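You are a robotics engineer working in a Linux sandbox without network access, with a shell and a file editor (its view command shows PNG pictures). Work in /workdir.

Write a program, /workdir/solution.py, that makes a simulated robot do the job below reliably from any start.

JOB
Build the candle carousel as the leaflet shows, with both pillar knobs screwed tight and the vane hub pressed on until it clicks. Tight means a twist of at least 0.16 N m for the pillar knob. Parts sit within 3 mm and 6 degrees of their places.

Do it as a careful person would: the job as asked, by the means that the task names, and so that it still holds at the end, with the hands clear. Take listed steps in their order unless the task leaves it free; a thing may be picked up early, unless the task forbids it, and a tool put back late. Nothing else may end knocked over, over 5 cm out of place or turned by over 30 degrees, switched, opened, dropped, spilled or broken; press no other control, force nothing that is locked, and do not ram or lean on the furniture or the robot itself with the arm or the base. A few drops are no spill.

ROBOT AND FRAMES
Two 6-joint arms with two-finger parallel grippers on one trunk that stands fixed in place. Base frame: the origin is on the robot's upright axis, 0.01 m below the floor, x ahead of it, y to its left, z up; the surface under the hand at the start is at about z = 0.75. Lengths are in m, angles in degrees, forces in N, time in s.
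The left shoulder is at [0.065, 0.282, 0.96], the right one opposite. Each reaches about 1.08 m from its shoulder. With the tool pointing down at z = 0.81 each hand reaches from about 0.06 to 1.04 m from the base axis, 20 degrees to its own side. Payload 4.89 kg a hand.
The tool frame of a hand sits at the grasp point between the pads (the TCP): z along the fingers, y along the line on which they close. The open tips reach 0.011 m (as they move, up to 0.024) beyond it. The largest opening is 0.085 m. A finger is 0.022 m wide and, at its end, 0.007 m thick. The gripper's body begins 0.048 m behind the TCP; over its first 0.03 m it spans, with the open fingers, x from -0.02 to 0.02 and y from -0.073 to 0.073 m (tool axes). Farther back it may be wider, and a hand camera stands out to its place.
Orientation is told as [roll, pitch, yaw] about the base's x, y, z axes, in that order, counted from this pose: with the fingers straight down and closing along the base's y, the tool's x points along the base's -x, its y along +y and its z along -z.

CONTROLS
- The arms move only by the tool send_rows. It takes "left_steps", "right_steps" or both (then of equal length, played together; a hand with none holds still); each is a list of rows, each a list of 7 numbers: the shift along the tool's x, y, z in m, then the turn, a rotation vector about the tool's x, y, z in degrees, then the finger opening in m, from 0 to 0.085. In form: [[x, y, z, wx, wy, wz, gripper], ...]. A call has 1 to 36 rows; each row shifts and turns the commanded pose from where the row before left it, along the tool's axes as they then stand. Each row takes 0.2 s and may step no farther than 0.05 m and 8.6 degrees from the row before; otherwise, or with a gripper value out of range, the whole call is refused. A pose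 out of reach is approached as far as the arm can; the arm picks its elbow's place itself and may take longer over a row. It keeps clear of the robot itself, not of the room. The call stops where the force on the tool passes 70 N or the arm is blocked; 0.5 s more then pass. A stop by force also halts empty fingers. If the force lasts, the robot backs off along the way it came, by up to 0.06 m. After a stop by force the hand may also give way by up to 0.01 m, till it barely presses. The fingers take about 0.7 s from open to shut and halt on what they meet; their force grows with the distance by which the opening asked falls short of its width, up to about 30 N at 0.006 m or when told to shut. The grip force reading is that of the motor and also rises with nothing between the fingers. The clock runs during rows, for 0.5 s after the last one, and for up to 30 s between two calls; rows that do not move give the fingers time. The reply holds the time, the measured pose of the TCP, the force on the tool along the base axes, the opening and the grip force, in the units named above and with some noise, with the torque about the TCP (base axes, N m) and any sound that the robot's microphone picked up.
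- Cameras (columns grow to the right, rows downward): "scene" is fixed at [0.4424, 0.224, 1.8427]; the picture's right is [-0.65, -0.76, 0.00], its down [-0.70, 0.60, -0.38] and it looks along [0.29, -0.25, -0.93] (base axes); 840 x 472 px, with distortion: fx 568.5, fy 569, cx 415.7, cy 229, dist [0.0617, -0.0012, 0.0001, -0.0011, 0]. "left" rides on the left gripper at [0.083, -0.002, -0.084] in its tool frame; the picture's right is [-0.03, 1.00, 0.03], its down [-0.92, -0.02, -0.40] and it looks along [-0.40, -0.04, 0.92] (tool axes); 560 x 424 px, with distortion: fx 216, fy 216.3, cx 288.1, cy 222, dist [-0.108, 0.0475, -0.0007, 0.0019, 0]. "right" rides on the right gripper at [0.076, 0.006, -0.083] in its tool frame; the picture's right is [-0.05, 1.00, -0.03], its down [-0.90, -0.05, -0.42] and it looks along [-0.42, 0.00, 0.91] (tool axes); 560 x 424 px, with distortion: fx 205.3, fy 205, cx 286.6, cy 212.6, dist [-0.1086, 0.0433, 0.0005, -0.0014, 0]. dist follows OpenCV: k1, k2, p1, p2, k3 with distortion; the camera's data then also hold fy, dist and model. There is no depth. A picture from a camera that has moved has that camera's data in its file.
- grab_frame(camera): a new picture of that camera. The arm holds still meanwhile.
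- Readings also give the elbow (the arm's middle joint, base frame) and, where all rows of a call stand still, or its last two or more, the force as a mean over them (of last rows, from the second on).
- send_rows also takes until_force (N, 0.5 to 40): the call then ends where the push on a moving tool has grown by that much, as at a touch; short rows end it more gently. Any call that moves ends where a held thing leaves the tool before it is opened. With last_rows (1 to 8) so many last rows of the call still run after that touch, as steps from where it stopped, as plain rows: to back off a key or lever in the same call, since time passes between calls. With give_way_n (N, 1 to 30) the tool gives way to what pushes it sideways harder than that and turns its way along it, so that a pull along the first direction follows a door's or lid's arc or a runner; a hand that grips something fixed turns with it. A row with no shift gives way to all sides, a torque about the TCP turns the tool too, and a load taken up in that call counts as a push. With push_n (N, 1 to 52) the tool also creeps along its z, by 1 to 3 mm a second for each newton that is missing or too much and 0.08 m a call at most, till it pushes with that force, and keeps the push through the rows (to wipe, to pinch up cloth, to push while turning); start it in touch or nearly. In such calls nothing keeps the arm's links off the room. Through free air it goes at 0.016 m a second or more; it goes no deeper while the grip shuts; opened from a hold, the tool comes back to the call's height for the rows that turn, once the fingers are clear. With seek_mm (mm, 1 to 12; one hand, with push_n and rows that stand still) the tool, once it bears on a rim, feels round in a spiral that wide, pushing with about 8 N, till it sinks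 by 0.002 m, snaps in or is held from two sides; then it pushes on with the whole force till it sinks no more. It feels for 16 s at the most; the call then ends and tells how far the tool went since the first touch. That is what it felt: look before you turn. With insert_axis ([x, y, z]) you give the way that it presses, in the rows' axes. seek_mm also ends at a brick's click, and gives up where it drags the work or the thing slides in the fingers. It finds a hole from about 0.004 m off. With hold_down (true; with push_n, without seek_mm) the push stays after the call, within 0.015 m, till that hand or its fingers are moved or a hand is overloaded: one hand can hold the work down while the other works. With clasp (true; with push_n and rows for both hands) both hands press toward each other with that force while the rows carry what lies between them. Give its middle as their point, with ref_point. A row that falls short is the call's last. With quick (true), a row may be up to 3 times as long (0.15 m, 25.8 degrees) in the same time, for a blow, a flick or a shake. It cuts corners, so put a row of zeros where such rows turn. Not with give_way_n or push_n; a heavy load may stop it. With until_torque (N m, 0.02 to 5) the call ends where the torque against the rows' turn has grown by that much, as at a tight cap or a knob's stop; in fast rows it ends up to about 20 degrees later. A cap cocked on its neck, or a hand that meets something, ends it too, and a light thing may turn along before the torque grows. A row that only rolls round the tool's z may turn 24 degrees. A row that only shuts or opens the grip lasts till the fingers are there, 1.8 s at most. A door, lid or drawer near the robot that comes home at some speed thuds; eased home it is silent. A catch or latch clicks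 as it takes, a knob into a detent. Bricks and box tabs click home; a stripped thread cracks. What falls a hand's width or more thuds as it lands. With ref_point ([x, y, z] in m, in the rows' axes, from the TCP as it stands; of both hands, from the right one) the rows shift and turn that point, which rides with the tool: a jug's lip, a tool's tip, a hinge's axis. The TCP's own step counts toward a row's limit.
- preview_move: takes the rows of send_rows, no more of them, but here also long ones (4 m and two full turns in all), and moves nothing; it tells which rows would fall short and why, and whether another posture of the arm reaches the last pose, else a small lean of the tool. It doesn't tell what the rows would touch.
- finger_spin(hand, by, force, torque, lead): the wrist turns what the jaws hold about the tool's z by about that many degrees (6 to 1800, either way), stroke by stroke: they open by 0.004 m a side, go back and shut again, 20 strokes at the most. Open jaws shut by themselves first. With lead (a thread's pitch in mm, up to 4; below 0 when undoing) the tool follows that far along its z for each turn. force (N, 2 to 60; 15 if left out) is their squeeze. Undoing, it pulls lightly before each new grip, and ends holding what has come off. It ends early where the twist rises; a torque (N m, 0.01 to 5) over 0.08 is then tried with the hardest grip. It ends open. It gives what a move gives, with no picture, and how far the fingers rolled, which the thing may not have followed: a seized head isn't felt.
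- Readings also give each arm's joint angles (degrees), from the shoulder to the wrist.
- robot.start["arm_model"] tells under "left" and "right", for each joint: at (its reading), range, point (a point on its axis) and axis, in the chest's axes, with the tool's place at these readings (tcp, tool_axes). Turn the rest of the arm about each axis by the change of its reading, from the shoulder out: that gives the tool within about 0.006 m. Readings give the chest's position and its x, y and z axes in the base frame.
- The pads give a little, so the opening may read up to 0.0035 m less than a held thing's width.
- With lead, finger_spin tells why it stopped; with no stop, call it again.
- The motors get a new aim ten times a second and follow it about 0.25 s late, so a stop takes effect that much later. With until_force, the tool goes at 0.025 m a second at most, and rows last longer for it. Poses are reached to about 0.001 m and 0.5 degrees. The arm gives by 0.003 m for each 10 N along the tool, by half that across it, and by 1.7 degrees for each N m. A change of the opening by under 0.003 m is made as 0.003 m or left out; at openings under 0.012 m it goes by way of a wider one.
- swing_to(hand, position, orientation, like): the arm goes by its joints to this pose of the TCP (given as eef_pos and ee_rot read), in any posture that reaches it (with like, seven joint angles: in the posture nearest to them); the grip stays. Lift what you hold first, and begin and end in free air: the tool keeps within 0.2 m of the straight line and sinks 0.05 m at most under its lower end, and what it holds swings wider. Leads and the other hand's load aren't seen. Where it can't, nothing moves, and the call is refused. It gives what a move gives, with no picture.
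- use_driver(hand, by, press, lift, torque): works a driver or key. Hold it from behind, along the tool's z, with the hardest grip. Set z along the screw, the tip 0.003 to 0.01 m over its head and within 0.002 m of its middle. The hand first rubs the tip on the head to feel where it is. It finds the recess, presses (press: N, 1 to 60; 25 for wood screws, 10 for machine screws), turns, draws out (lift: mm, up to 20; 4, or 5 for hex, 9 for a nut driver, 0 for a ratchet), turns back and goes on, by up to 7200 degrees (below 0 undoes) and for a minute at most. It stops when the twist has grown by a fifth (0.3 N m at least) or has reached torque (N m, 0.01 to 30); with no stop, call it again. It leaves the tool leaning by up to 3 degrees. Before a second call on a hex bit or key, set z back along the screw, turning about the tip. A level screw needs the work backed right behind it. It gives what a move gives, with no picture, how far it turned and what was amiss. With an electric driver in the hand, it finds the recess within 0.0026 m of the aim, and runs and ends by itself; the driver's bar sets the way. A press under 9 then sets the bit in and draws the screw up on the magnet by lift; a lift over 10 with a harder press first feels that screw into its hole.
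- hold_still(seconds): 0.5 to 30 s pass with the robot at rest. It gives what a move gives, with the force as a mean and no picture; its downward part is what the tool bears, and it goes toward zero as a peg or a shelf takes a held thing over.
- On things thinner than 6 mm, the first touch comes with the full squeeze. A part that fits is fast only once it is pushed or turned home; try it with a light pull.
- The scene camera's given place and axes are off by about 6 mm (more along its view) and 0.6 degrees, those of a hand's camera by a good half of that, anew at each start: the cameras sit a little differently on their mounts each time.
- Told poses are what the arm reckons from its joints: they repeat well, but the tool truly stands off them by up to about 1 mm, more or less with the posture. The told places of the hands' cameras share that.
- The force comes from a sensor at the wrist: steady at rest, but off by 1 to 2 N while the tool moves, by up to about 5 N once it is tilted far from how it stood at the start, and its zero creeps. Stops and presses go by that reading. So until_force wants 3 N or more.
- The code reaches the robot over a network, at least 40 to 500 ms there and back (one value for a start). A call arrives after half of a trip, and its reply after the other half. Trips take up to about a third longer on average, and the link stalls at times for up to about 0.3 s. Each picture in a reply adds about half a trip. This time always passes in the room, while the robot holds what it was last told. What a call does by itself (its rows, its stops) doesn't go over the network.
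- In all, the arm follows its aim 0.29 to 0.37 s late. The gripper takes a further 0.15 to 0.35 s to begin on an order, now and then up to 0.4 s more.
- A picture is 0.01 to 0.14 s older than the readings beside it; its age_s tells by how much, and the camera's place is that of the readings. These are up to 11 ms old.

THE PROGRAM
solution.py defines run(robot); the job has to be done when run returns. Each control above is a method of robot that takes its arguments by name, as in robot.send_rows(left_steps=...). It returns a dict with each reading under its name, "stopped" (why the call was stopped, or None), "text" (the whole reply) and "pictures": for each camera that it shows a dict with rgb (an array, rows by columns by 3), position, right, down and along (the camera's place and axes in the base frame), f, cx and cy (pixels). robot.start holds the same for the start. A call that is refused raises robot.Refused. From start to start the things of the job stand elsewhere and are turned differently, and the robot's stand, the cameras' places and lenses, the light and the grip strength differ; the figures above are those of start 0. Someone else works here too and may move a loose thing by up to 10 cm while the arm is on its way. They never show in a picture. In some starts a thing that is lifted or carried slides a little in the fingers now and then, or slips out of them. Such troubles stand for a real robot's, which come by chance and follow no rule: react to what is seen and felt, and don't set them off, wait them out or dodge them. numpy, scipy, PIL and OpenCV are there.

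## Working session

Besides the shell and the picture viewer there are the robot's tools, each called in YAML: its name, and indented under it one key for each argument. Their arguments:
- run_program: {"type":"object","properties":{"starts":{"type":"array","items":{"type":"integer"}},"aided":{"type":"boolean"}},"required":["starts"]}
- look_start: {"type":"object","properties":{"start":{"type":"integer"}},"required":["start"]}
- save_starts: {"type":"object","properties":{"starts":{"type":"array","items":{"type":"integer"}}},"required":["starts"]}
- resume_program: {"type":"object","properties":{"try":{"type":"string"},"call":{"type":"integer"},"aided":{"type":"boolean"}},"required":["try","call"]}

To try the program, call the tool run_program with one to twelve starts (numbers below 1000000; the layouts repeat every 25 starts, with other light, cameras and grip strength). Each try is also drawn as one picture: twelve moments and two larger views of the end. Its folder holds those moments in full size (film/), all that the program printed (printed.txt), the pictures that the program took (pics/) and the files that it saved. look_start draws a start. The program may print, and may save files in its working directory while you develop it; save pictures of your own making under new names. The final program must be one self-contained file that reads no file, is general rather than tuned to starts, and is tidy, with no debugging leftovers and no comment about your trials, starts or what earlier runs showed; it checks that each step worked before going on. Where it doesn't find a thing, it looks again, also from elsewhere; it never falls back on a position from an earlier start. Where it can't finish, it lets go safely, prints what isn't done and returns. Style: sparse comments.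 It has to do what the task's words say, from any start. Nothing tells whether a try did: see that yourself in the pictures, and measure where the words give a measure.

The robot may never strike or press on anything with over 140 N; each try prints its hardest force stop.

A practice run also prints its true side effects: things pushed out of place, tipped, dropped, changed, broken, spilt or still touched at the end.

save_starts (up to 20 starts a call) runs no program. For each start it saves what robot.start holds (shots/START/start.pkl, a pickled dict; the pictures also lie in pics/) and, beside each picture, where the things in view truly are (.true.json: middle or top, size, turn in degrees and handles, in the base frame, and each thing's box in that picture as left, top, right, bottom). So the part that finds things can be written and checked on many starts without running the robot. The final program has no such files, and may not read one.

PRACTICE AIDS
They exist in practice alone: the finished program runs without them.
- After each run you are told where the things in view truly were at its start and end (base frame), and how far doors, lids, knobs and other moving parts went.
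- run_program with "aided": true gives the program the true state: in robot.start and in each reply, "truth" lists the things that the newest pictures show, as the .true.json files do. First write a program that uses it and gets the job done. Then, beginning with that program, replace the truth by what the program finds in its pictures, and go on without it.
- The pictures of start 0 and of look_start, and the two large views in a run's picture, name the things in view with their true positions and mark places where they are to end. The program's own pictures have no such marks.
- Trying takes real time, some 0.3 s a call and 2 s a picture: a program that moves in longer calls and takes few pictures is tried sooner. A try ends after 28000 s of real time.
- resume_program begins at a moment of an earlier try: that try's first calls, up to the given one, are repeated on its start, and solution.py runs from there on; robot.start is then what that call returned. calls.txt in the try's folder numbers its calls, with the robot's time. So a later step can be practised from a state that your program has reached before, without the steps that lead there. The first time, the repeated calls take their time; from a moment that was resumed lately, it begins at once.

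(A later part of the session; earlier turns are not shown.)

```bash
cd /workdir && sed -n 1,345p src/09_build.py
```

```text
# ---------------------------------------------------------------- building

Seats = collections.namedtuple("Seats", "bearer poses entry")
SEATS = {
    "tealight": Seats("base", [frame(cup * MM) for cup in CUPS], 6.5 * MM),
    "turntable": Seats("base", [frame(Z * 22 * MM)], 18 * MM),
    "tree": Seats("turntable", [frame(peg * MM) for peg in PEGS], 10.5 * MM),
    "snowman": Seats("turntable", [frame(peg * MM) for peg in PEGS], 10.5 * MM),
    "pillar": Seats("base", [frame((rod + Z * 22) * MM) for rod in RODS], 134 * MM),
    "crossbar": Seats("base", [frame(Z * 134 * MM)], 46 * MM),
    "knob": Seats("base", [frame((rod + Z * 151.8) * MM) for rod in RODS], 4.5 * MM),
    "hub": Seats("base", [frame(Z * 166 * MM)], 14 * MM),
    "vane": Seats("hub", [frame(polar(20, a, 14.7) * MM, Z * a) for a in np.arange(6) * 60 * DEG], 11.5 * MM),
}
GUIDES = {"crossbar": ["turntable"], "knob": ["crossbar"], "hub": ["crossbar", "turntable"],
          "tree": ["turntable"], "snowman": ["turntable"], "vane": ["hub"]}
PLUGS, FASTENED = ("tealight", "turntable", "vane"), ("knob", "hub")
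SLACK = {"tealight": 3.3 * MM, "knob": 2.0 * MM, "hub": 4.5 * MM}
PLAY = {"base": freedom(3, 0, 0, 2), "turntable": freedom(0, 0, 2.5, 8), "crossbar": freedom(0.3, 0, 0, 0.2),
        "hub": freedom(0.7, 0.3, 0.5, 8)}
SLIDES = {"knob": (0.7, 0.4, 3, 0.3, 0.7, 0.3), "tealight": (0.5, 0.4, 3, 0.5, 2, 0.5),
          "vane": (2, 0.4, 3, 0.4, 5, 0.8)}
IN_FINGERS = {kind: np.repeat([MM, DEG], 3) * SLIDES.get(kind, (1, 0.4, 3, 0.5, 3, 0.5)) for kind in SEATS}
FAR_SLIDE = np.repeat([MM, DEG], 3) * (3, 0.4, 3, 3, 6, 0.5)
Rotor = collections.namedtuple("Rotor", "period step doubt grip_height grip_width")
ROTORS = {"turntable": Rotor(120, 3, 0.07, 138 * MM, 5.6 * MM), "hub": Rotor(60, 60, 0.2, 29.5 * MM, 14 * MM)}
SPINDLE_TIP = Z * 158 * MM
KNOB_TORQUE, KNOB_LEAD, KNOB_TRAVEL = 0.21, 1.25, 7.5 * MM


class Builder(Worker):
    """Follows the leaflet."""

    uninspected = "snowman", "vane"

    def mounted(self, kind):
        return [t for t in self.scene.all(kind) if isinstance(t.parent, Thing)]

    def to_do(self):
        return [kind for kind in LEAFLET if len(self.mounted(kind)) < KIT[kind] or kind in self.uninspected]

    def build(self):
        self.survey()
        tries = collections.Counter()
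        while self.to_do():
            step = self.to_do()[0]
            tries[step] += 1
            if tries[step] > 24 + 8 * KIT[step]:
                raise Unfinished(f"too many tries at the {step}")
            try:
                self.find_lost(self.free_seats)
                if len(self.mounted(step)) == KIT[step]:
                    self.inspect(self.guides(step))
                elif self.base_is_handy(spare=-6 * MM * bool(self.mounted("tealight"))) or self.mounted("turntable"):
                    self.advance(step)
                else:
                    self.shift_base()
            except Trouble as trouble:
                print(f"Trying again: {trouble}.")

    def withdraw(self):
        """Puts down whatever is in hand and takes both arms clear."""
        failures = Trouble, Unfinished, self.robot.Refused
        if arm := self.holder():
            with contextlib.suppress(*failures):
                self.stage(arm.held)
        if arm := self.holder():
            with contextlib.suppress(*failures):
                arm.shift(Z * (self.scene.height - arm.held.place[2]), 4 * MM, until_force=3)
                self.release(arm)
        for arm in self.arms * 2:
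            with contextlib.suppress(*failures):
                self.travel(arm, arm.rest)

    def inspect(self, guides):
        """Looks a full rotor over from two sides."""
        views = self.peer(guides[-1].middle, [], 2)
        self.locate(views, guides)
        for thing in self.riders(guides[-1]):
            self.check(thing, views)
        self.uninspected = self.uninspected[1:]

    def base_is_handy(self, pose=None, spare=0.0):
        """Whether the main arm reaches the knobs and the hub with its fingers straight down."""
        pose = self.the("base").pose if pose is None else pose
        places = apply(pose, np.array([RODS[0] + Z * 205, RODS[1] + Z * 205, Z * 250]) * MM)
        outward = unit((pose[:3, 3] - self.main.root) * (1, 1, 0))
        return all(self.main.joints(tool_pose(place + outward * (spare + 0.008), heading(outward))) is not None
                   for place in places)

    def shift_base(self):
        """One step toward a base within reach: clears a part out of its way, or else carries it."""
        if arm := self.holder():
            return self.stage(arm.held)
        base = self.the("base")
        space = self.space(base, *self.mounted("tealight"))
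        for place, blockers in self.sites(base):
            goals = [pose for spin in sorted(spins(180, 15), key=lambda spin: -spin[0, 0])
                     if self.base_is_handy(pose := shifted(base.pose @ spin, place - base.place), 0.012)]
            move = goals and space.move(self.arms, base, base.pose, base.sunk, goals[:1], base.sunk, True)
            if move and blockers:
                self.reserved = np.vstack([base.shape.cloud + spot for spot in np.linspace(base.place, place, 4)])
                return self.stage(blockers[0])
            if move:
                self.pick(move)
                return self.set_down(move.arm, move.goal)
        raise Unfinished("the base can't be brought within reach")

    def sites(self, base):
        """Places for the base, the best first, each with the parts that lie in the way to it."""
        floor = Floor(self.table, np.zeros((0, 3)))
        spots = floor.spots[floor.room(ring(0.085, 0)) > 0]
        reach = {arm: norm(spots - arm.root[:2], axis=1) for arm in self.arms}
        ways = spots - base.place[:2]
        costs = 10 * norm(ways, axis=1) + 99 * (reach[self.main] > 0.86) + (reach[self.other(self.main)] > 0.86)
        blocked = {}
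        for thing in self.scene.things:
            if thing is not base:
                points = apply(thing.pose, thing.shape.cloud)[:, :2] - base.place[:2]
                points = points[thin(points, 8 * MM)]
                shares = np.clip(ways @ points.T / ((ways * ways).sum(1)[:, None] + 1e-9), 0, 1)
                distance = norm(points - shares[..., None] * ways[:, None], axis=2).min(1)
                blocked[thing] = distance < min(0.115, norm(points, axis=1).min() - MM)
                small = thing.kind in SEATS and thing.kind not in TALL
                costs += blocked[thing] * (0.7 if small else 99)
                costs += 0.7 * (thing.kind in SEATS) * ramp(cdist(ways, points).min(1), 0.15, 0.115) * ~blocked[thing]
        for k in np.argsort(costs)[:(costs < 99).sum()]:
            yield np.array([*spots[k], self.scene.height]), [t for t in blocked if blocked[t][k]]

    def free_seats(self, kind):
        if kind not in SEATS:
            return []
        bearer = self.the(SEATS[kind].bearer)
        taken = [t.local[:3, 3] for t in self.scene.things if t.parent is bearer]
        return [bearer.pose @ seat for seat in SEATS[kind].poses
                if all(norm(seat[:3, 3] - place) > 10 * MM for place in taken)]

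    def strays(self):
        """The loose parts that lie on the carousel."""
        return [t for t in self.scene.things if t.kind in SEATS and not t.parent
                and norm((t.middle - self.the("base").place)[:2]) < 0.11]

    def seat_under(self, thing):
        poses = [seat @ spin for seat in self.free_seats(thing.kind) for spin in symmetries(thing.kind)
                 if norm((seat[:3, 3] - thing.place)[:2]) < 8 * MM]
        return min(poses, key=lambda pose: gap(pose, thing.pose)[1], default=None)

    def mounting(self, thing, start, limit=math.inf):
        seats, rise = self.free_seats(thing.kind), SEATS[thing.kind].entry + HOVER
        return self.space(thing).move(self.arms, thing, start, thing.sunk, seats, rise, True, limit)

    def advance(self, kind):
        """One step toward the next part of this kind: picks one up, or sets the one in hand in place."""
        if arm := self.holder():
            wanted = arm.held.kind == kind
            if wanted and arm.grasp.final and arm.misses < 2:
                if put := self.delivery(arm, self.free_seats(kind), SEATS[kind].entry + HOVER):
                    return self.mount(arm, put[1])
            return self.stage(arm.held, onward=wanted)
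        for thing in self.strays():
            if (seat := self.seat_under(thing)) is not None:
                thing.sunk = max(thing.sunk, SEATS[thing.kind].entry + 12 * MM)
                if thing.kind == kind and kind not in FASTENED and not thing.rejected:
                    return self.take_over(thing, seat, self.peer(thing.middle, [], 2))
        loose = self.strays()[:1] or [t for t in self.scene.all(kind) if not t.parent]
        if loose[0].kind != kind:
            return self.stage(loose[0])
        loose.sort(key=lambda t: self.space(t).covers(t) + norm(t.place - self.the("base").place))
        best = None
        for thing in [t for t in loose if t.fumbles < 2]:
            best = self.turning(thing, thing.pose, best[0] - 1 if best else math.inf) or best
            if best and best[0] < 4.5:
                break
        if best and best[1]:
            return self.turn_rotor(self.the(SEATS[kind].bearer), best[1])
        if best:
            return self.pick(best[2])
        return self.stage(next((t for t in loose if self.space(t).grip(self.arms, t)), loose[0]), onward=True)

    def delivery(self, arm, goals, rise):
        """(cost, goal) for the thing in hand. If it has slid, it may have to be let go a little above."""
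        space, thing = self.space(arm.held), arm.held
        for short in (0, 2.5 * MM, 6 * MM, 15 * MM)[:4 if rise == HOVER else 2]:
            poses = [shifted(goal, Z * short) for goal in goals]
            if put := space.easiest(arm, thing.kind, arm.grasp, inverse(thing.local), poses, rise - short):
                return put[0] + 0.6 * short / MM, shifted(put[1], -Z * short)
        return None

    def turning(self, thing, start, limit=math.inf):
        """(cost, angle, move): the best way to mount a thing, after turning the rotor by that angle."""
        bearer, best = self.the(SEATS[thing.kind].bearer), None
        before = bearer.local
        for angle in sorted(range(-180, 180, 20), key=abs) if bearer.kind in ROTORS else [0]:
            bearer.local = before @ frame(turn=Z * angle * DEG)
            effort = bool(angle) + abs(angle) / 600
            if move := self.mounting(thing, start, limit - effort):
                limit = move.cost + effort
                best = limit, angle * DEG, move
        bearer.local = before
        return best

    def stage(self, thing, onward=False, depth=0):
        """Picks a thing up, or lays it down, on its way to a better spot on the table."""
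        arm, space, options = self.holder(), self.space(thing), []
        if thing.kind in TOPS:
            return self.set_down(arm, frame((*thing.place[:2], self.scene.height), Z * heading(thing.pose[:3, 0])))
        if not arm and not space.grip(self.arms, thing):
            return self.make_room(thing, depth)
        for rank, spot in self.spots(thing, space):
            limit = min([70] + [cost for cost, _ in options]) - 6 * rank
            if arm:
                move = self.delivery(arm, [spot], HOVER)
            else:
                above = [shifted(spot, Z * 5 * MM)]
                move = space.move(self.arms, thing, thing.pose, thing.sunk, above, HOVER, False, limit)
            if move:
                then = onward and self.turning(thing, spot, min(20, limit - move[0]))
                options.append((move[0] + (then[0] if then else onward * random.uniform(20, 22)) + 6 * rank, move))
        if not options:
            raise Unfinished(f"there is no way to lay the {thing.kind} down")
        move = cheapest(options)[1]
        return self.set_down(arm, move[1]) if arm else self.pick(move)

    def make_room(self, thing, depth):
        blockers, move = self.blockers(thing)
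        parts = [t for t in blockers if t.kind != "rack"]
        if parts and depth < 2:
            balls = move.arm.body(thing.pose @ move.take)
            self.reserved = np.vstack([ring(ball[3] * share, 0, ball[:3]) for ball in balls[20:] for share in (0.5, 1)])
            return self.stage(parts[0], depth=depth + 1)
        if not any(self.shift_rack(rack, thing, set(blockers) - {rack}) for rack in blockers if rack not in parts):
            raise Unfinished(f"there is no room to grip the {thing.kind}")
        return None

    def turn_rotor(self, rotor, angle):
        before, (*_, height, width) = rotor.local, ROTORS[rotor.kind]
        place = apply(rotor.pose, Z * (height + tip_reach(width)))
        arm = self.main
        pose = tool_pose(place, heading(place - arm.root) - angle / 2)
        then = [turned(pose, Z * angle * k / 4, place) for k in range(5)]
        self.travel(arm, shifted(pose, Z * 0.03), then, width + 0.024)
        self.locate([self.look(arm)], [self.the("base"), rotor])
        place = apply(rotor.pose, Z * (height + tip_reach(width)))
        arm.move(shifted(pose, place - pose[:3, 3]), until_force=6)
        arm.set_grip(0)
        arm.move(turned(arm.aim, Z * angle, place))
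        rotor.local = before @ frame(turn=Z * angle)
        arm.set_grip(width + 0.024)
        arm.shift(Z * 0.03)
        self.locate([self.look(arm)], [self.the("base"), rotor])

    def watch(self, arm, point, then):
        """Sets the other hand's camera where it sees the held thing meet its seat from the side."""
        watcher, thing, space = self.other(arm), arm.held, self.space()
        balls = np.vstack([arm.body(pose) for pose in [arm.aim, *then]])
        low = shifted(arm.pose, -Z * 0.012)
        solids = [(t.shape, low @ t.local if t is thing else t.pose) for t in self.scene.things]
        solids.append((arm.hand(arm.opening).shape, low))
        chosen = np.argsort(norm(thing.shape.skin[:200], axis=1))[:90]
        skin = apply(low @ thing.local, thing.shape.skin[chosen] + 2 * MM * thing.shape.normals[chosen])
        seat = ring(6 * MM, (3 if thing.kind in PLUGS else -4) * MM, point)
        candidates = [(watcher.aim, point - apply(watcher.aim, watcher.lens[:3, 3]))]
        ahead = unit(candidates[0][1]) @ (watcher.aim @ watcher.lens)[:3, :3]
        candidates = candidates * int(ahead[2] > 0.85 and -0.4 < ahead[1] < -0.05)
        candidates += outlooks(watcher, point, (8, 18, 28, 40, 55), (0.17, 0.21, 0.26, 0.33))

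        def awkwardness(pose, sight):
            way = unit(sight)
            grazing = ramp(-way[2], 0.5, 0.25) * (thing.kind == "vane" and not self.mounted("vane"))
            tried = sum(norm(way - other) < 0.4 for other in self.tried_sights)
            return 6 * norm(sight) - 2 * min(0.8, abs(way @ low[:3, 1])) + watcher.effort(pose) + 3 * grazing + tried

        queue = sorted((awkwardness(*candidate), k, False) for k, candidate in enumerate(candidates))
        while queue:
            cost, k, rated = heapq.heappop(queue)
            pose, sight = candidates[k]
            if rated:
                if legs := [[]] if pose is watcher.aim else space.route(watcher, pose, 0, arm.body(arm.aim), WIDE):
                    self.drive(watcher, legs, WIDE)
                    self.tried_sights.append(unit(sight))
                    return [arm, watcher]
            elif apart(watcher, [pose], balls, 0.03) and space.room(watcher, pose, WIDE) > TRANSIT + 4 * MM:
                seen = [in_sight(point - sight, points, solids, balls[:ARM_BALLS]).mean() for points in (skin, seat)]
                heapq.heappush(queue, (cost + ramp(seen[0], 0.3, 0) + 1.5 * ramp(seen[1], 0.6, 0), k, True))
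        return [arm]

    def guides(self, kind):
        return [self.the(name) for name in ["base", *GUIDES.get(kind, [])]]

    def riders(self, rotor):
        return [t for t in self.scene.things if t.parent is rotor and rotor.kind in ROTORS]

    def play(self, part):
        return freedom(0, 0, 0.1, 8) if part.kind == "turntable" and self.mounted("crossbar") else PLAY[part.kind]

    def measure(self, views, guides, thing=None, reaches=COARSE):
        """Fits the guiding parts and the thing over them together, so that the cameras' errors cancel."""
        parts = [(t, t.local, np.eye(4), self.play(t)) for t in guides]
        if thing and thing.parent in self.arms:
            pad = thing.parent.pads()
            parts.append((thing, pad, inverse(pad) @ thing.local, IN_FINGERS[thing.kind]))
        elif thing:
            parts.append((thing, thing.local, np.eye(4), freedom(1, 1, 3, 3)))
        tolds, sigmas = [view.told for view in views], np.array([part[3] for part in parts])

        def update(x):
            changes = np.zeros(sigmas.shape)
            changes[sigmas > 0] = x[3 * len(views):]
            for view, told, shift in zip(views, tolds, x[:3 * len(views)].reshape(-1, 3)):
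                view.told = shifted(told, shift)
            for (part, before, after, _), change in zip(parts, changes):
                part.local = before @ frame(change[:3], change[3:]) @ after

        shown = dict.fromkeys(t for part in parts for t in [part[0], *self.riders(part[0])])
        focus = thing and apply(thing.pose, np.array([Z * 0] + RODS * (thing.kind == "crossbar")) * MM)
        solve(list(itertools.product(shown, views)), update, [0.7 * MM] * 3 * len(views) + [*sigmas[sigmas > 0]],
              self.scene.things, reaches, focus)
        return [agreement(part[0], views, self.scene.things) for part in parts]

    def locate(self, views, guides, thing=None):
        """Measures the guiding parts, searching farther for any that doesn't fit, and then a held thing."""
        things, befores = self.scene.things, [part.local for part in guides]
        scores = self.measure(views, guides)
        for part, before, score in zip(guides, befores, scores):
            if score < 0.55 and part.kind != "crossbar":
                period = ROTORS[part.kind].period if part.kind in ROTORS else 20
                axes, trials = part.pose, [(-score - 0.06, part.local)]
                for part.local in [before @ spin for spin in spins(period, period / 8)]:
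                    fit = refine(part, views, self.play(part), things, axes, reaches=(8, 6, 4, 2))
                    trials.append((-fit, part.local))
                part.local = cheapest(trials)[1]
        reoriented = [self.orient(part, views) for part in guides if part.kind in ROTORS]
        if thing:
            self.find_in_fingers(views, thing)
        if thing or min(scores) < 0.55 or any(reoriented):
            scores = self.measure(views, guides, thing, FINE)
        if scores[0] < 0.3 and not guides[0].alarms:
            guides[0].lost = True
            raise Trouble("the base has been moved")

    def orient(self, rotor, views):
        """A rotor may roll on by itself, which only its pegs and riders show. Returns how far it has."""
        things, fitted, riders = self.scene.things, rotor.local, self.riders(rotor)
```

```bash
cd /workdir && sed -n 413,760p src/09_build.py
```

```text
            self.press_home(arm)
        if kind == "knob":
            self.tighten(arm)
        self.release(arm)
        self.take_over(thing, target(), [self.look(camera) for camera in cameras])

    def take_over(self, thing, seat, views):
        """Counts a thing on a seat as part of the carousel, if these views bear that out."""
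        thing.pose = seat @ {"vane": DROOP, "knob": frame(-Z * KNOB_TRAVEL)}.get(thing.kind, np.eye(4))
        thing.attach(self.the(SEATS[thing.kind].bearer))
        if thing.kind == "hub":
            self.locate(views, self.guides("hub") + [thing])
        else:
            self.check(thing, views)
        self.start_afresh()
        for view in views:
            self.audit(view)

    def check(self, thing, views):
        """Sees whether a mounted thing sits in its place, at last from more sides. If not, it is loose again."""
        seat, guides = thing.local, self.guides(thing.kind)
        shift, tilt = {"tealight": (3, 6), "knob": (4.5, 20)}.get(thing.kind, (3, 10))
        for effort in range(3):
            thing.local = seat
            with contextlib.suppress(Trouble):
                views = self.peer(thing.middle, views, 2 * (effort == 2))
            if effort:
                self.locate(views, guides)
            score = self.measure(views, guides, thing)[-1]
            off = inverse(seat) @ thing.local
            if score > (0.3 if effort else 0.5) and norm(off[:3, 3]) < shift * MM and lean(off) < tilt * DEG:
                thing.local = seat @ frame(turn=turn_of(off) * (thing.kind in PLAY))
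                return
        thing.attach(None)
        thing.sunk, thing.lost, thing.rejected = SEATS[thing.kind].entry + 12 * MM, score < 0.5, True
        raise Trouble(f"the {thing.kind} does not sit right")

    def engage(self, cameras, guides, target, entry, end=0.0, aside=0):
        """Lines the held thing up over its seat and lowers it by touch until it is `end` above it."""
        arm = cameras[0]
        thing = arm.held
        slack = SLACK.get(thing.kind, 2.3 * MM)

        def over(height, offset):
            if thing.kind == "knob" and norm(thing.local[:2, 3]) > 2.5 * MM:
                arm.misses = 2
                raise Trouble("the knob is too far off the wrist's axis to be spun")
            pose = shifted(target(), Z * height + offset) @ inverse(thing.local)
            if arm.joints(pose) is not None and gap(pose, arm.aim)[1] < 10 * DEG:
                arm.move(pose, 4 * MM, until_force=6)
            if np.greater(gap(pose, arm.aim), (3 * MM, 5 * DEG)).any():
                arm.misses -= 0.6
                raise Trouble(f"the {thing.kind} could not be lined up")
            arm.trim(thing.local[:3, 3], [*(target()[:3, 3] + offset)[:2], thing.place[2]])

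        def left():
            return thing.place[2] - target()[2, 3] - end

        for attempt in range(4):
            over(entry + 5 * MM, aside)
            self.locate([self.look(camera) for camera in cameras], guides, thing)
            over(entry + 3 * MM, polar(1.2 * MM * (attempt > 1), attempt * math.pi + arm.misses * 1.6))
            arm.shift(-Z * min(left() + 2.5 * MM * (not end), 0.024), 1.5 * MM, until_force=4.5)
            stalls = int(left() > entry - end - 1.5 * MM)
            while left() > (slack if stalls else 1.2 * MM) and stalls < 3:
                before = left()
                if stalls != 1:
                    far = left() > 0.02
                    arm.shift(-Z * (left() - 0.01 if far else left() + 2.5 * MM), (4 if far else 1.5) * MM,
                              until_force=7, give_way_n=2)
                elif SEATS[thing.kind].bearer == "base" and not end and (attempt or left() < entry - 4 * MM):
                    arm.seek()
                elif left() > entry - end - 1.5 * MM:
                    break
                stalls = stalls + 1 if before - left() < 1.5 * MM else 0
            if left() < slack:
                return
            arm.shift(Z * (entry - end + 5 * MM - left()), 0.006)
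        raise Trouble(f"the {thing.kind} does not go in")

    def press_home(self, arm):
        light = arm.force[2]
        for _ in range(18):
            if not arm.clicks and arm.force[2] - light < 52:
                arm.shift(-Z * 2 * MM)
        arm.move(seated := arm.pose)
        if not arm.clicks:
            if arm.shift(Z * 0.03, 2 * MM, until_force=5):
                raise Trouble("the hub did not click")
            arm.move(seated, 2 * MM)

    def tighten(self, arm):
        knob = arm.held
        for turn in range(7):
            arm.spin(by=1800, force=15, torque=KNOB_TORQUE, lead=KNOB_LEAD)
            if "torque asked" in (arm.stopped or "") and turn:
                return
            if "on nothing" in (arm.stopped or ""):
                break
        self.release(arm)
        knob.lost = True
        raise Trouble("the knob did not come tight")


def run(robot):
    builder = Builder(robot)
    try:
        builder.build()
        print("The carousel is built.")
    except (Trouble, Unfinished, robot.Refused) as reason:
        print(f"Stopped, as {reason}. Not done: {', '.join(builder.to_do())}.")
    builder.withdraw()
```

```bash
cd /workdir && cat src/04_vision.py; cat tmp/q5.py; cat tmp/q6.py
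```

```text
# ------------------------------------------------------------------ vision

class Thing:
    """A part. Its pose rides with its parent: the hand or the part that bears it."""

    def __init__(self, kind, pose):
        self.kind, self.shape = kind, SHAPES[kind]
        self.parent, self.local = None, pose
        self.rating, self.strayed = 0.0, np.zeros(3)
        self.lost = self.rejected = False
        self.alarms = self.fumbles = 0
        self.sunk = {"turntable": 30, "pillar": 32, "base": 5, "rack": 2}.get(kind, 18) * MM

    @property
    def pose(self):
        return self.parent.pose @ self.local if self.parent else self.local

    @pose.setter
    def pose(self, pose):
        self.local = inverse(self.parent.pose) @ pose if self.parent else pose

    def attach(self, parent):
        pose = self.pose
        self.parent = parent
        self.pose = pose

    def rides(self, other):
        return isinstance(self.parent, Thing) and (self.parent is other or self.parent.rides(other))

    @property
    def place(self):
        return self.pose[:3, 3]

    @property
    def middle(self):
        return apply(self.pose, self.shape.middle)


class View:
    """A picture with its camera. `mount.fix` corrects the camera's told pose."""

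    MIX = np.float32([[0.30, 0.55, 0.15], [0.9, -0.9, 0.0], [0.3, 0.3, -0.6]])

    def __init__(self, picture, mount, blockers=(), balls=np.zeros((0, 4))):
        self.rgb, self.mount, self.blockers, self.balls = picture["rgb"], mount, list(blockers), balls
        self.told = frame(picture["position"])
        self.told[:3, :3] = np.column_stack([picture[k] for k in ("right", "down", "along")])
        self.focal = np.array([picture["f"], picture.get("fy", picture["f"])])
        self.centre = np.array([picture["cx"], picture["cy"]])
        self.dist = np.array(picture.get("dist", np.zeros(5)), float)
        self.size = np.array(self.rgb.shape[1::-1])
        self.image = cv2.GaussianBlur(np.float32(self.rgb) @ self.MIX.T, (0, 0), 0.5)

    @property
    def pose(self):
        return self.told @ self.mount.fix

    @property
    def eye(self):
        return self.pose[:3, 3]

    def project(self, points):
        q = apply(inverse(self.pose), points)
        depth = np.maximum(q[..., 2], np.hypot(q[..., 0], q[..., 1]) / 4 + 1e-9)
        x, y = q[..., 0] / depth, q[..., 1] / depth
        k1, k2, p1, p2, k3 = self.dist
        rr = np.minimum(x * x + y * y, 5.0)
        scale = 1 + rr * (k1 + rr * (k2 + rr * k3))
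        return np.stack([x * scale + 2 * p1 * x * y + p2 * (rr + 2 * x * x),
                         y * scale + 2 * p2 * x * y + p1 * (rr + 2 * y * y)], -1) * self.focal + self.centre

    def rays(self, pixels):
        flat = (np.reshape(pixels, (-1, 1, 2)) - self.centre) / self.focal
        flat = cv2.undistortPointsIter(flat, np.eye(3), self.dist, None, None, (3, 30, 1e-7))[:, 0]
        return unit(np.column_stack([flat, np.ones(len(flat))]) @ self.pose[:3, :3].T)

    def contains(self, pixels, border=6):
        return ((pixels > border) & (pixels < self.size - border)).all(-1)

    def unblocked(self, points, others=()):
        solids = self.blockers + [(t.shape, t.pose) for t in others]
        return self.contains(self.project(points)) & in_sight(self.eye, points, solids, self.balls)

    def open_field(self):
        grid = np.stack(np.meshgrid(*(np.arange(3.5, n, 8) for n in self.size)), -1)
        free = self.unblocked(self.eye + 0.3 * self.rays(grid)).reshape(grid.shape[:2])
        return cv2.resize(cv2.erode(np.float32(free), None), tuple(self.size))

    def colours(self, pixels=None):
        """How much these pixels, or all, look like wood, white, red, green and brown."""
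        rgb = cv2.blur(self.rgb, (3, 3)) if pixels is None else sample(self.rgb, pixels[None])
        r, g, b = cv2.split((np.float32(rgb) + 2) / np.float32(self.mount.white))
        table = np.float32(self.mount.table / self.mount.white)
        red, yellow = np.log(r / g), np.log(g / b)
        light = ramp(g, table[1] + 0.08, table[1] + 0.20)
        return cv2.merge([
            light * np.maximum(ramp(red + yellow, 0.16, 0.28), 0.8 * np.float32(rgb[..., :2].max(-1) > 248))
            * ramp(red, 0.40, 0.30),
            light * ramp(red + yellow, 0.30, 0.18),
            ramp(red, 0.55, 0.78) * ramp(r, 0.2, 0.3),
            ramp(red, -0.1, -0.3) * ramp(yellow, 0.0, 0.18),
            ramp(red, 0.22, 0.32) * ramp(red, 0.78, 0.62) * ramp(yellow, 0.1, 0.22) * ramp(r / table[0], 1.0, 1.4)])


def in_sight(eye, points, solids, balls):
    rays, to = unit(points - eye), balls[:, :3] - eye
    along = np.clip(rays @ to.T, 0, norm(points - eye, axis=-1, keepdims=True))
    free = ((to * to).sum(1) - 2 * along * (rays @ to.T) + along ** 2 > balls[:, 3] ** 2).all(-1)
    for shape, pose in solids:
        to = apply(pose, shape.middle) - eye
        near = free & (to @ to - (rays @ to) ** 2 < (shape.radius + 3 * MM) ** 2)
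        if near.any():
            back = inverse(pose)
            free[near] = ~shape.hides(apply(back, eye), apply(back, points[near]), 1.2 * MM)
    return free


def ramp(values, zero, one):
    return np.minimum(np.maximum((values - float(zero)) / float(one - zero), 0), 1)


def sample(image, pixels):
    return cv2.remap(image, np.float32(pixels), None, cv2.INTER_LINEAR, borderMode=cv2.BORDER_REPLICATE)


class Outline:
    """The edge points of a thing that one view should show, and the edges found near them."""

    def __init__(self, thing, view, others):
        self.thing, self.view = thing, view
        eye = apply(inverse(thing.pose), view.eye)
        chosen = thing.shape.outline(eye, 1.5 * norm(eye - thing.shape.middle) / view.focal[0])
        others = [t for t in others if t is not thing]
        chosen = chosen[view.unblocked(apply(thing.pose, thing.shape.points[chosen]), others)]
        self.points, self.tangents = thing.shape.points[chosen], thing.shape.tangents[chosen]

    def pixels(self):
        return self.view.project(apply(self.thing.pose, self.points))

    def search(self, reach):
        pixels = self.pixels()
        along = unit(self.view.project(apply(self.thing.pose, self.points + 0.1 * MM * self.tangents)) - pixels)
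        self.normals = along[:, ::-1] * (1, -1)
        steps = np.arange(-reach - 1, reach + 1.01, 0.5)
        line = pixels[:, None] + steps[:, None] * self.normals[:, None]
        colours = sum(sample(self.view.image, line + side * along[:, None]) for side in (-0.7, 0.7)) / 2
        slope = norm(colours[:, 2:] - colours[:, :-2], axis=2)
        before, here, after, steps = slope[:, :-2], slope[:, 1:-1], slope[:, 2:], steps[2:-2]
        peaks = np.where((here >= before) & (here > after), here, 0)
        best = np.arange(len(pixels)), (peaks * np.exp(-(steps / reach) ** 2)).argmax(1)
        bend = np.minimum(before[best] - 2 * here[best] + after[best], -1e-6)
        offset = steps[best[1]] + np.clip(0.25 * (before[best] - after[best]) / bend, -0.25, 0.25)
        self.found = pixels + offset[:, None] * self.normals
        self.strength = np.clip((peaks[best] - 2.0) / 8.0, 0, 1)
        self.contrast = (colours[:, 3:-1, 0] - colours[:, 1:-3, 0])[best] / 60

    def misses(self):
        return ((self.pixels() - self.found) * self.normals).sum(1)


def solve(pairs, update, sigmas, others=(), reaches=(6, 4, 3, 2, 2), focus=None):
    """Fits the numbers that `update` applies, near zero by `sigmas`, to the edges of (thing, view) pairs."""
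    sigmas = np.asarray(sigmas, float)
    x = np.zeros(len(sigmas))
    update(x)
    for reach in reaches:
        outlines = [o for o in (Outline(t, v, others) for t, v in pairs) if len(o.points) > 3]
        if not outlines:
            break
        for outline in outlines:
            outline.search(reach)

        def misses(at):
            update(at * sigmas)
            return np.concatenate([o.misses() for o in outlines])

        miss = misses(x)
        slopes = np.column_stack([(misses(x + 0.01 * e) - miss) / 0.01 for e in np.eye(len(x))])
        strength = np.concatenate([o.strength for o in outlines])
        if focus is not None:
            points = np.vstack([apply(o.thing.pose, o.points) for o in outlines])
            strength = strength * 2 / (1 + (cdist(points, focus).min(1) / 0.05) ** 2)
        # Bright things look larger than they are, by an amount of each camera's own.
        glare = [np.concatenate([0.4 * o.contrast * (o.view.mount is mount) for o in outlines])
                 for mount in {o.view.mount for o in outlines}]
        slopes, known = np.column_stack([slopes, *glare]), np.pad(x, (0, len(glare)))
        step = np.zeros(len(known))
        for scale in (1.0, 0.5, 0.3, 0.2, 0.2):
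            weighted = slopes.T * (strength / (1 + ((miss + slopes @ step) / (scale * reach)) ** 2))
            step = -np.linalg.solve(weighted @ slopes + np.eye(len(known)), weighted @ miss + known)
        x += step[:len(x)]
        update(x * sigmas)
    return x * sigmas


def refine(thing, views, sigmas, others=(), axes=None, **options):
    """Moves a thing onto its edges: by three shifts along `axes` and three turns about them."""
    axes = frame(thing.middle) if axes is None else axes
    local = inverse(axes) @ thing.pose
    free = np.flatnonzero(sigmas)

    def update(x):
        change = np.zeros(6)
        change[free] = x
        thing.pose = axes @ frame(change[:3], change[3:]) @ local

    solve([(thing, v) for v in views], update, np.array(sigmas)[free], others, **options)
    return agreement(thing, views, others)


def agreement(thing, views, others=()):
    """The share of a thing's visible outline that lies on edges."""
    scores = []
    for view in views:
        outline = Outline(thing, view, others)
        if len(outline.points) > 3:
            slack = 0.7 + 0.3 * MM * view.focal[0] / norm(view.eye - thing.middle)
            outline.search(2)
            scores += list(outline.strength * np.exp(-(outline.misses() / slack) ** 2))
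    return sum(scores) / (len(scores) + 5)
exec(open('/workdir/dev/lib.py').read())
def setup(run,at,yaw,slots):
    B=clean(run); S=B.scene; b=B.the('base'); b.pose=frame((*at,S.height),Z*yaw*DEG)
    for kind in LEAFLET:
        seats=[SEATS[kind].poses[k]@DROOP for k in slots] if kind=='vane' else SEATS[kind].poses[2*(kind=='snowman'):]
        for t,s in zip(S.all(kind),seats):
            be=B.the(SEATS[kind].bearer); t.pose=be.pose@s@(frame(-Z*KNOB_TRAVEL) if kind=='knob' else np.eye(4)); t.attach(be)
    S.things=[t for t in S.things if t.parent or t is b]
    return B
if __name__=='__main__':
  for ns,slots in (((1033,),(0,2,4)),((1051,1052),(0,2,4)),((1060,1061),(0,2,4)),((1068,1069),(0,2,4)),((1075,1076),(0,2,4)),((1083,1084),(0,2,4)),((1111,1112),(0,2,4)),((1121,1122),(0,2,4)),((1131,1132),(0,2,4)),((1214,),(0,1,2,4)),((1235,1236),(0,1,2,4)),((1244,1245),(0,1,2,4))):
    B=setup('074_start522',(.871,-.183),115,slots); hub=B.the('hub')
    V=shots(B,*ns); arm=V[0].mount; arm.opening=.012 if len(ns)>1 else .038; V=shots(B,*ns)
    G=B.guides('vane'); B.measure(V,G[:1]); h0=hub.local
    def ev(a):
        hub.local=h0@frame(turn=Z*a*DEG); return sum(evidence(r,V,B.scene.things) for r in B.riders(hub))
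    a=max(range(0,120 if len(slots)==3 else 360,2),key=ev); ev(a); sc=B.measure(V,G)
    print(ns,np.round(sc,2),'riders',sorted(round(heading(r.pose[:3,0])/DEG)%360 for r in B.riders(hub)),'tilt %.1f'%(lean(hub.pose)/DEG),arm.side,show(arm,arm.pose),'pad at %.0f'%(heading(apply(arm.pose,Z*.02)-hub.place)/DEG%360),flush=True)
__name__='x'; exec(open('/workdir/tmp/q5.py').read())
for ns,slots,a0,held in (((1033,),(0,2,4),(38,20,56,8,68,98,92,80),None),((1051,1052),(0,2,4),(92,),152),((1060,1061),(0,2,4),(95,),155),((1068,1069),(0,2,4),(95,),155),((1111,1112),(0,2,4),(38,),98),((1121,1122),(0,2,4),(38,),99),((1235,1236),(0,1,2,4),(45,),345),((1244,1245),(0,1,2,4),(50,),350)):
  for a in a0:
    B=setup('074_start522',(.871,-.183),115,slots); hub=B.the('hub'); hub.local=hub.local@frame(turn=Z*(a-115)*DEG)
    V=shots(B,*ns); arm=V[0].mount; arm.opening=.012 if held else .038; V=shots(B,*ns); t=None
    if held:
        P=shifted(frame(hub.place,Z*held*DEG)@SEATS['vane'].poses[0],Z*(11.5*MM+HOVER)); h=inverse(P)@arm.pose
        g=min((g for g in grasps('vane',arm) if g.final),key=lambda g:gap(g.hold,h)[0]/MM+gap(g.hold,h)[1]/DEG)
        t=Thing('vane',arm.pose@inverse(g.hold)); t.attach(arm); B.scene.things.append(t); arm.held,arm.grasp,arm.hold=t,g,g.hold
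    o=B.orient; log=[]; B.orient=lambda r,v:(log.append(round(heading(hub.pose[:3,0])/DEG)),log.append(o(r,v)),log[-1])[2]
    B.locate(V,B.guides('vane'),t)
    print(ns,a,'fitted,orient',log,'->',round(heading(hub.pose[:3,0])/DEG),'agree %.2f'%agreement(hub,V,B.scene.things),t and eul(t.pose),flush=True)
```

```bash
cd /workdir && grep -n "def evidence" -B2 -A40 src/05_find.py; grep -n '"peg"' src/*.py; grep -n '"hub"\|"vane"' src/03_parts.py src/05_find.py; sed -n '/^def hub/,/^def /p;/^def vane/,/^def /p' src/03_parts.py; cat dev/lib.py | head -80; python3 tmp/q6.py
```

```text
141-
142-
143:def evidence(thing, views, others):
144-    """Above zero where a thing shows, below where it should and doesn't, and zero where it would be hidden."""
145-    others, points = [t for t in others if t is not thing], apply(thing.pose, thing.shape.skin[:24])
146-    weight, quality = (0.5, agreement) if thing.kind == "peg" else (1, rating)
147-    return weight / len(views) * sum(min(1, 2.5 * share) * (quality(thing, [view], others) - 0.27)
148-                                     for view in views if (share := view.unblocked(points, others).mean()))
149-
150-
151-def resting(kind, roll=0, pitch=0):
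152-    pose = frame(turn=Y * pitch * DEG) @ frame(turn=X * roll * DEG)
153-    return shifted(pose, -Z * apply(pose, SHAPES[kind].points)[:, 2].min())
154-
155-
156-def freedom(across=0, up=0, tilt=0, turn=0):
157-    return np.array([across * MM, across * MM, up * MM, tilt * DEG, tilt * DEG, turn * DEG])
158-
159-
160-KIT = {"base": 1, "leaflet": 1, "turntable": 1, "pillar": 2, "rack": 2, "stand": 1, "crossbar": 1,
161-       "tealight": 4, "hub": 1, "knob": 2, "tree": 2, "snowman": 1, "vane": 6}
162-PERIOD = {"leaflet": 360, "stand": 180, "rack": 180, "crossbar": 180, "vane": 360}
163-SWEEPS = {"base": spins(180, 2.5), "turntable": spins(120, 5), "hub": spins(60, 7.5),
164-          "leaflet": slides(120), "rack": slides(24), "stand": slides(24)}
165-TOPS = {"base": 22 * MM, "stand": 12 * MM, "rack": 20 * MM}
166-# The ways to lay a thing down. Each takes more turning over than the one before.
167-LYING = {"vane": [resting("vane", *way) for way in ((-35.5, 8.5), (-76, -5.5), (-108, -8.5), (167, 0), (130, 0))],
168-         "turntable": [resting("turntable", 0, 30)],
169-         **{kind: [np.eye(4), resting(kind, 0, 90)] for kind in ("tree", "snowman", "pillar", "knob")}}
170-FALLEN = {"vane": [(roll, 0) for roll in range(0, 360, 30)], "tree": [(0, 84), (0, 99)],
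171-          "snowman": [(0, 86), (0, 97)], "pillar": [(0, 90)], "turntable": [(0, 30), (0, 108)],
172-          "hub": [(0, 40), (0, 90), (0, 137)], "knob": [(0, 90), (0, 180)], "tealight": [(0, 40), (0, 90)],
173-          "crossbar": [(90, 0)]}
174-DROOP = frame(Z * 0.4 * MM, Y * 3 * DEG)
175-TALL = "turntable", "pillar"
176-SURE = {"vane": 0.62, "leaflet": 0.6}
177-COARSE, FINE = (8, 6, 4, 3, 2, 2), (3, 2, 2)
178-TABLE = (0.42, -0.9), (1.25, 0.85)
179-
180-
181-class Scene:
182-    """The table's height and the things on it."""
183-
src/03_parts.py:23:    "peg": Shape([(BRASS, lathe(*PEG, sides=12))]),
src/05_find.py:146:    weight, quality = (0.5, agreement) if thing.kind == "peg" else (1, rating)
src/09_build.py:347:        pegs = [Thing("peg", seat) for seat in self.free_seats("tree") if rotor.kind == "turntable"]
src/03_parts.py:39:    "hub": Shape(
src/03_parts.py:42:    "vane": Shape(
src/05_find.py:161:       "tealight": 4, "hub": 1, "knob": 2, "tree": 2, "snowman": 1, "vane": 6}
src/05_find.py:162:PERIOD = {"leaflet": 360, "stand": 180, "rack": 180, "crossbar": 180, "vane": 360}
src/05_find.py:163:SWEEPS = {"base": spins(180, 2.5), "turntable": spins(120, 5), "hub": spins(60, 7.5),
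src/05_find.py:167:LYING = {"vane": [resting("vane", *way) for way in ((-35.5, 8.5), (-76, -5.5), (-108, -8.5), (167, 0), (130, 0))],
src/05_find.py:170:FALLEN = {"vane": [(roll, 0) for roll in range(0, 360, 30)], "tree": [(0, 84), (0, 99)],
src/05_find.py:172:          "hub": [(0, 40), (0, 90), (0, 137)], "knob": [(0, 90), (0, 180)], "tealight": [(0, 40), (0, 90)],
src/05_find.py:176:SURE = {"vane": 0.62, "leaflet": 0.6}
src/05_find.py:211:        on_top = kind not in TOPS and kind != "leaflet" and (fallen or kind != "vane")
src/05_find.py:213:        if kind == "vane" and not fallen:
src/05_find.py:226:                if borne or not on_top or kind in ("vane", *TALL):
src/05_find.py:233:        tilt = 20 if fallen else 8 * (thing.kind == "vane")
src/05_find.py:247:        if thing.kind == "vane":
src/05_find.py:254:        if fallen and depth > 0 and thing.kind != "vane":
src/05_find.py:288:        things = [t for t in self.things if t.kind in ("base", "tealight", "rack", "crossbar", "hub")
import os; os.environ['OPENBLAS_NUM_THREADS']='1'
import glob,pickle,sys,time,json; sys.path.insert(0,'/workdir/dev')
for f in sorted(glob.glob('/workdir/src/*.py')): exec(compile(open(f).read(),f,'exec'))
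np.set_printoptions(precision=4,suppress=True,linewidth=200)
hand_shape=lambda g,l:Hand(g,l).shape
class Mnt:
    def __init__(s,fix=None): s.fix=np.eye(4) if fix is None else fix
def pview(f,mounts):
    c=pickle.load(open(f,'rb')); T=frame(c['tool'][0]); T[:3,:3]=c['tool'][1]
    v=View(c,mounts[c['hand']]); v.blockers=[(hand_shape(c['g'],inverse(T)@v.told),T)]; v.name=f.split('/')[-1]; v.hand=c['hand']; v.tool=T; return v
def asdict(v):
    P=v.pose; return dict(rgb=v.rgb,position=P[:3,3],right=P[:3,0],down=P[:3,1],along=P[:3,2],f=v.focal[0],fy=v.focal[1],cx=v.centre[0],cy=v.centre[1],dist=v.dist)
def overlay(v,things,others=(),size=420,pad=12,found=False,box=None):
    uv=np.vstack([v.project(apply(t.pose,t.shape.points)) for t in things]); lo,hi=np.maximum(uv.min(0)-pad,0),np.minimum(uv.max(0)+pad,v.size)
    if box is not None: lo,hi=np.array(box[:2]),np.array(box[2:])
    k=size/max((hi-lo).max(),10); c=(lo+hi)/2; M=np.array([[k,0,size/2-k*c[0]],[0,k,size/2-k*c[1]]])
    im=cv2.warpAffine(v.rgb,M,(size,size),flags=cv2.INTER_CUBIC)[:,:,::-1].copy()
    for t in things:
        o=Outline(t,v,others)
        if len(o.points)<4: continue
        for p in o.pixels()@M[:,:2].T+M[:,2]: cv2.circle(im,(int(p[0]*16),int(p[1]*16)),10,(255,255,0),-1,cv2.LINE_AA,4)
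    cv2.putText(im,getattr(v,'name',''),(2,12),0,.4,(0,255,0)); return im
def grid(ims,cols,out='/workdir/tmp/a.png'):
    ims=list(ims)
    while len(ims)%cols: ims.append(ims[0]*0)
    cv2.imwrite(out,np.vstack([np.hstack(ims[i:i+cols]) for i in range(0,len(ims),cols)]))
from ortho import truth
import re
NAMES={'carousel base':'base','fir tree':'tree','cream tealight':'tealight'}
def survey(n):
    M={h:Mnt() for h in('right','left')}; V=[]
    for i,c in enumerate(pickle.load(open(f'/workdir/data/s{n}.pkl','rb'))):
        v=View(c,M[c['hand']]); v.blockers=[(hand_shape(c['g'],inverse(c['tool'])@v.told),c['tool'])]; v.name=f'{n}:{i}'; v.tool=c['tool']; V.append(v)
    return M,V
SV=sorted(int(re.findall(r'\d+',f)[-1]) for f in glob.glob('/workdir/data/s*.pkl'))
def eul(p): return Rotation.from_matrix(p[:3,:3]).as_euler('xyz',degrees=True).round(1)
def world(n):
    M,V=survey(n); w=pickle.load(open(f'/workdir/data/w{n}.pkl','rb')); S=Scene(); S.height=w['z']; S.things=[Thing(k,p) for k,p in w['things']]
    for h in M: M[h].fix=w['fix'][h]; balance(M[h],[v for v in V if v.mount is M[h]],S.height)
    return M,V,S
_s=open('/workdir/dev/instr.py').read(); exec(_s[_s.index('TN = '):_s.index('def overlay')]); exec(_s[_s.index('def dump'):_s.index('def wrap_')])
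exec(_s[_s.index('def overlay'):_s.index('def dump')].replace('def overlay','def ovl'))
def saved(run,*ns,cls=None):
    raw=[pickle.load(open(f'/workdir/runs/{run}/v/{n}.pkl','rb')) for n in ns]; B=load(raw[-1][2],None,cls); V=[]
    for pic,side,_ in raw:
        pic['rgb']=cv2.imdecode(pic['rgb'],1); a=B.arms[side=='left']; a.picture=lambda:pic; v=B.look(a); v.raw=pic; V.append(v); del a.picture
    return B,V
def ck(run,n,cls=None): return load(pickle.load(open(f'/workdir/runs/{run}/ck/{n}.pkl','rb')),None,cls)
def show(a,p): return f'{(p[:3,3]*1e3).round()} {eul(p@DOWN).round()} q{(a.joints(p,False)/DEG).round()}'
def from_pics(run,upto=999):
    """Survey views of a clean run; tool poses are the survey's goals."""
    fs=sorted(f for f in glob.glob(f'/workdir/runs/{run}/pics/*.json') if 2<int(f.split('/')[-1].split('_')[0])<=upto)
    B=ck('049_start146',sorted(int(f[:-4]) for f in os.listdir('/workdir/runs/049_start146/ck') if f[0].isdigit())[0]); V=[]; seen=set()
    B.scene=Scene()
    for a in B.arms: a.fix=np.eye(4); a.pose=a.aim=a.rest; a.opening=WIDE
    for f in fs:
        pic=json.load(open(f)); pic['rgb']=cv2.imread(f[:-4]+'png')[:,:,::-1].copy(); a=B.arms['left' in f]
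        told=View(pic,a).told
        if a not in seen:
            seen.add(a); x,y,yaw,tilt=SURVEY[0]; a.bracket=inverse(tool_pose(np.array([x,y,1.0])*a.mirror))@told; a.hands={}
        a.pose=told@inverse(a.bracket); B.other(a).pose=B.other(a).rest
        a.picture=lambda:pic; v=B.look(a); v.name=f.split('/')[-1][:-5]; v.raw=dict(pic,n=v.name); V.append(v); del a.picture
    return B,V
def clean(run):
    f=f'/workdir/tmp/b{run}.pkl'
    if not os.path.exists(f):
        B,V=from_pics(run,60); B.scene.survey(V[:16]); B.scene.calibrate(V[:16],(3,2,2),1e-6); pickle.dump(dump(B),open(f,'wb'))
    B=load(pickle.load(open(f,'rb')),None); B.run=run; return B
def shots(B,*ns):
    P=[]
    for n in ns:
        f=glob.glob(f'/workdir/runs/{B.run}/pics/{n:03d}_*.json')[0]; arm=B.arms['left' in f]
        pic=json.load(open(f)); pic['rgb']=cv2.imread(f[:-4]+'png')[:,:,::-1].copy(); arm.aim=arm.pose=View(pic,arm).told@inverse(arm.bracket); P.append((arm,dict(pic,n=n)))
    V=[]
    for arm,pic in P: arm.picture=lambda:pic; v=B.look(arm); v.raw=pic; V.append(v); del arm.picture
    return V
(1033,) 38 fitted,orient [38, 0] -> 38 agree 0.69 None
(1033,) 20 fitted,orient [39, 0] -> 38 agree 0.70 None
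(1033,) 56 fitted,orient [39, 0] -> 38 agree 0.69 None
(1033,) 8 fitted,orient [39, 0] -> 38 agree 0.70 None
(1033,) 68 fitted,orient [39, 0] -> 38 agree 0.69 None
(1033,) 98 fitted,orient [92, 0] -> 92 agree 0.52 None
(1033,) 92 fitted,orient [107, -60] -> 47 agree 0.61 None
(1033,) 80 fitted,orient [39, 0] -> 38 agree 0.69 None
(1051, 1052) 92 fitted,orient [69, 0] -> 69 agree 0.55 [  0.5  -1.9 152.2]
(1060, 1061) 95 fitted,orient [95, 0] -> 95 agree 0.50 [  2.3  -0.1 154.4]
(1068, 1069) 95 fitted,orient [74, 0] -> 74 agree 0.45 [  4.7  -1.  154.4]
(1111, 1112) 38 fitted,orient [38, 0] -> 38 agree 0.73 [ 0.7  1.1 96.8]
(1121, 1122) 38 fitted,orient [38, 0] -> 38 agree 0.73 [ -1.   -0.2 100.3]
(1235, 1236) 45 fitted,orient [50, 0] -> 50 agree 0.77 [  0.5  -0.4 -15.3]
(1244, 1245) 50 fitted,orient [51, 0] -> 51 agree 0.72 [ -0.7   2.8 -10. ]
```

```bash
cd /workdir && python3 dev/pp.py runs/074_start522 1051 1052 1235 1236 2>&1 | tail -3; cat runs/074_start522/printed.txt | head -40; cat dev/pp.py
```

```text
    run=glob.glob('/workdir/runs/'+sys.argv[1])[0]+'/pics'
        ~~~~~~~~~~~~~~~~~~~~~~~~~~~~~~~~~~~~~~~^^^
IndexError: list index out of range
Trying again: something has been moved.
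Looking for the turntable.
Trying again: the fingers met something beside the turntable.
Looking for the turntable.
Trying again: the fingers met something beside the turntable.
Looking for the turntable.
Trying again: the fingers met something beside the turntable.
Looking for the turntable.
Trying again: the fingers met something beside the turntable.
Looking for the turntable.
Looking for the stand.
Looking for the pillar.
Trying again: something has been moved.
Looking for the pillar.
Trying again: something has been moved.
Looking for the snowman.
Trying again: the snowman is hard to get at.
Trying again: the snowman is hard to get at.
Trying again: the vane could not be lined up.
Trying again: the vane could not be lined up.
Trying again: the vane could not be lined up.
Trying again: the vane could not be lined up.
Trying again: the vane could not be lined up.
Trying again: the vane could not be lined up.
Trying again: the vane could not be lined up.
Looking for the vane.
Trying again: the vane could not be lined up.
Trying again: the vane could not be lined up.
The carousel is built.
import cv2,numpy as np,glob,sys
run=glob.glob('/workdir/runs/'+sys.argv[1])[0]+'/pics'
ims=[]
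for n in sys.argv[2:]:
    f=glob.glob(f'{run}/{int(n):03d}_*.png')[0]
    im=cv2.imread(f); cv2.putText(im,f.split('/')[-1],(5,15),0,.5,(0,255,0)); ims.append(im)
while len(ims)%3: ims.append(ims[0]*0)
cv2.imwrite('/workdir/tmp/a.png',np.vstack([np.hstack(ims[i:i+3]) for i in range(0,len(ims),3)]))
```

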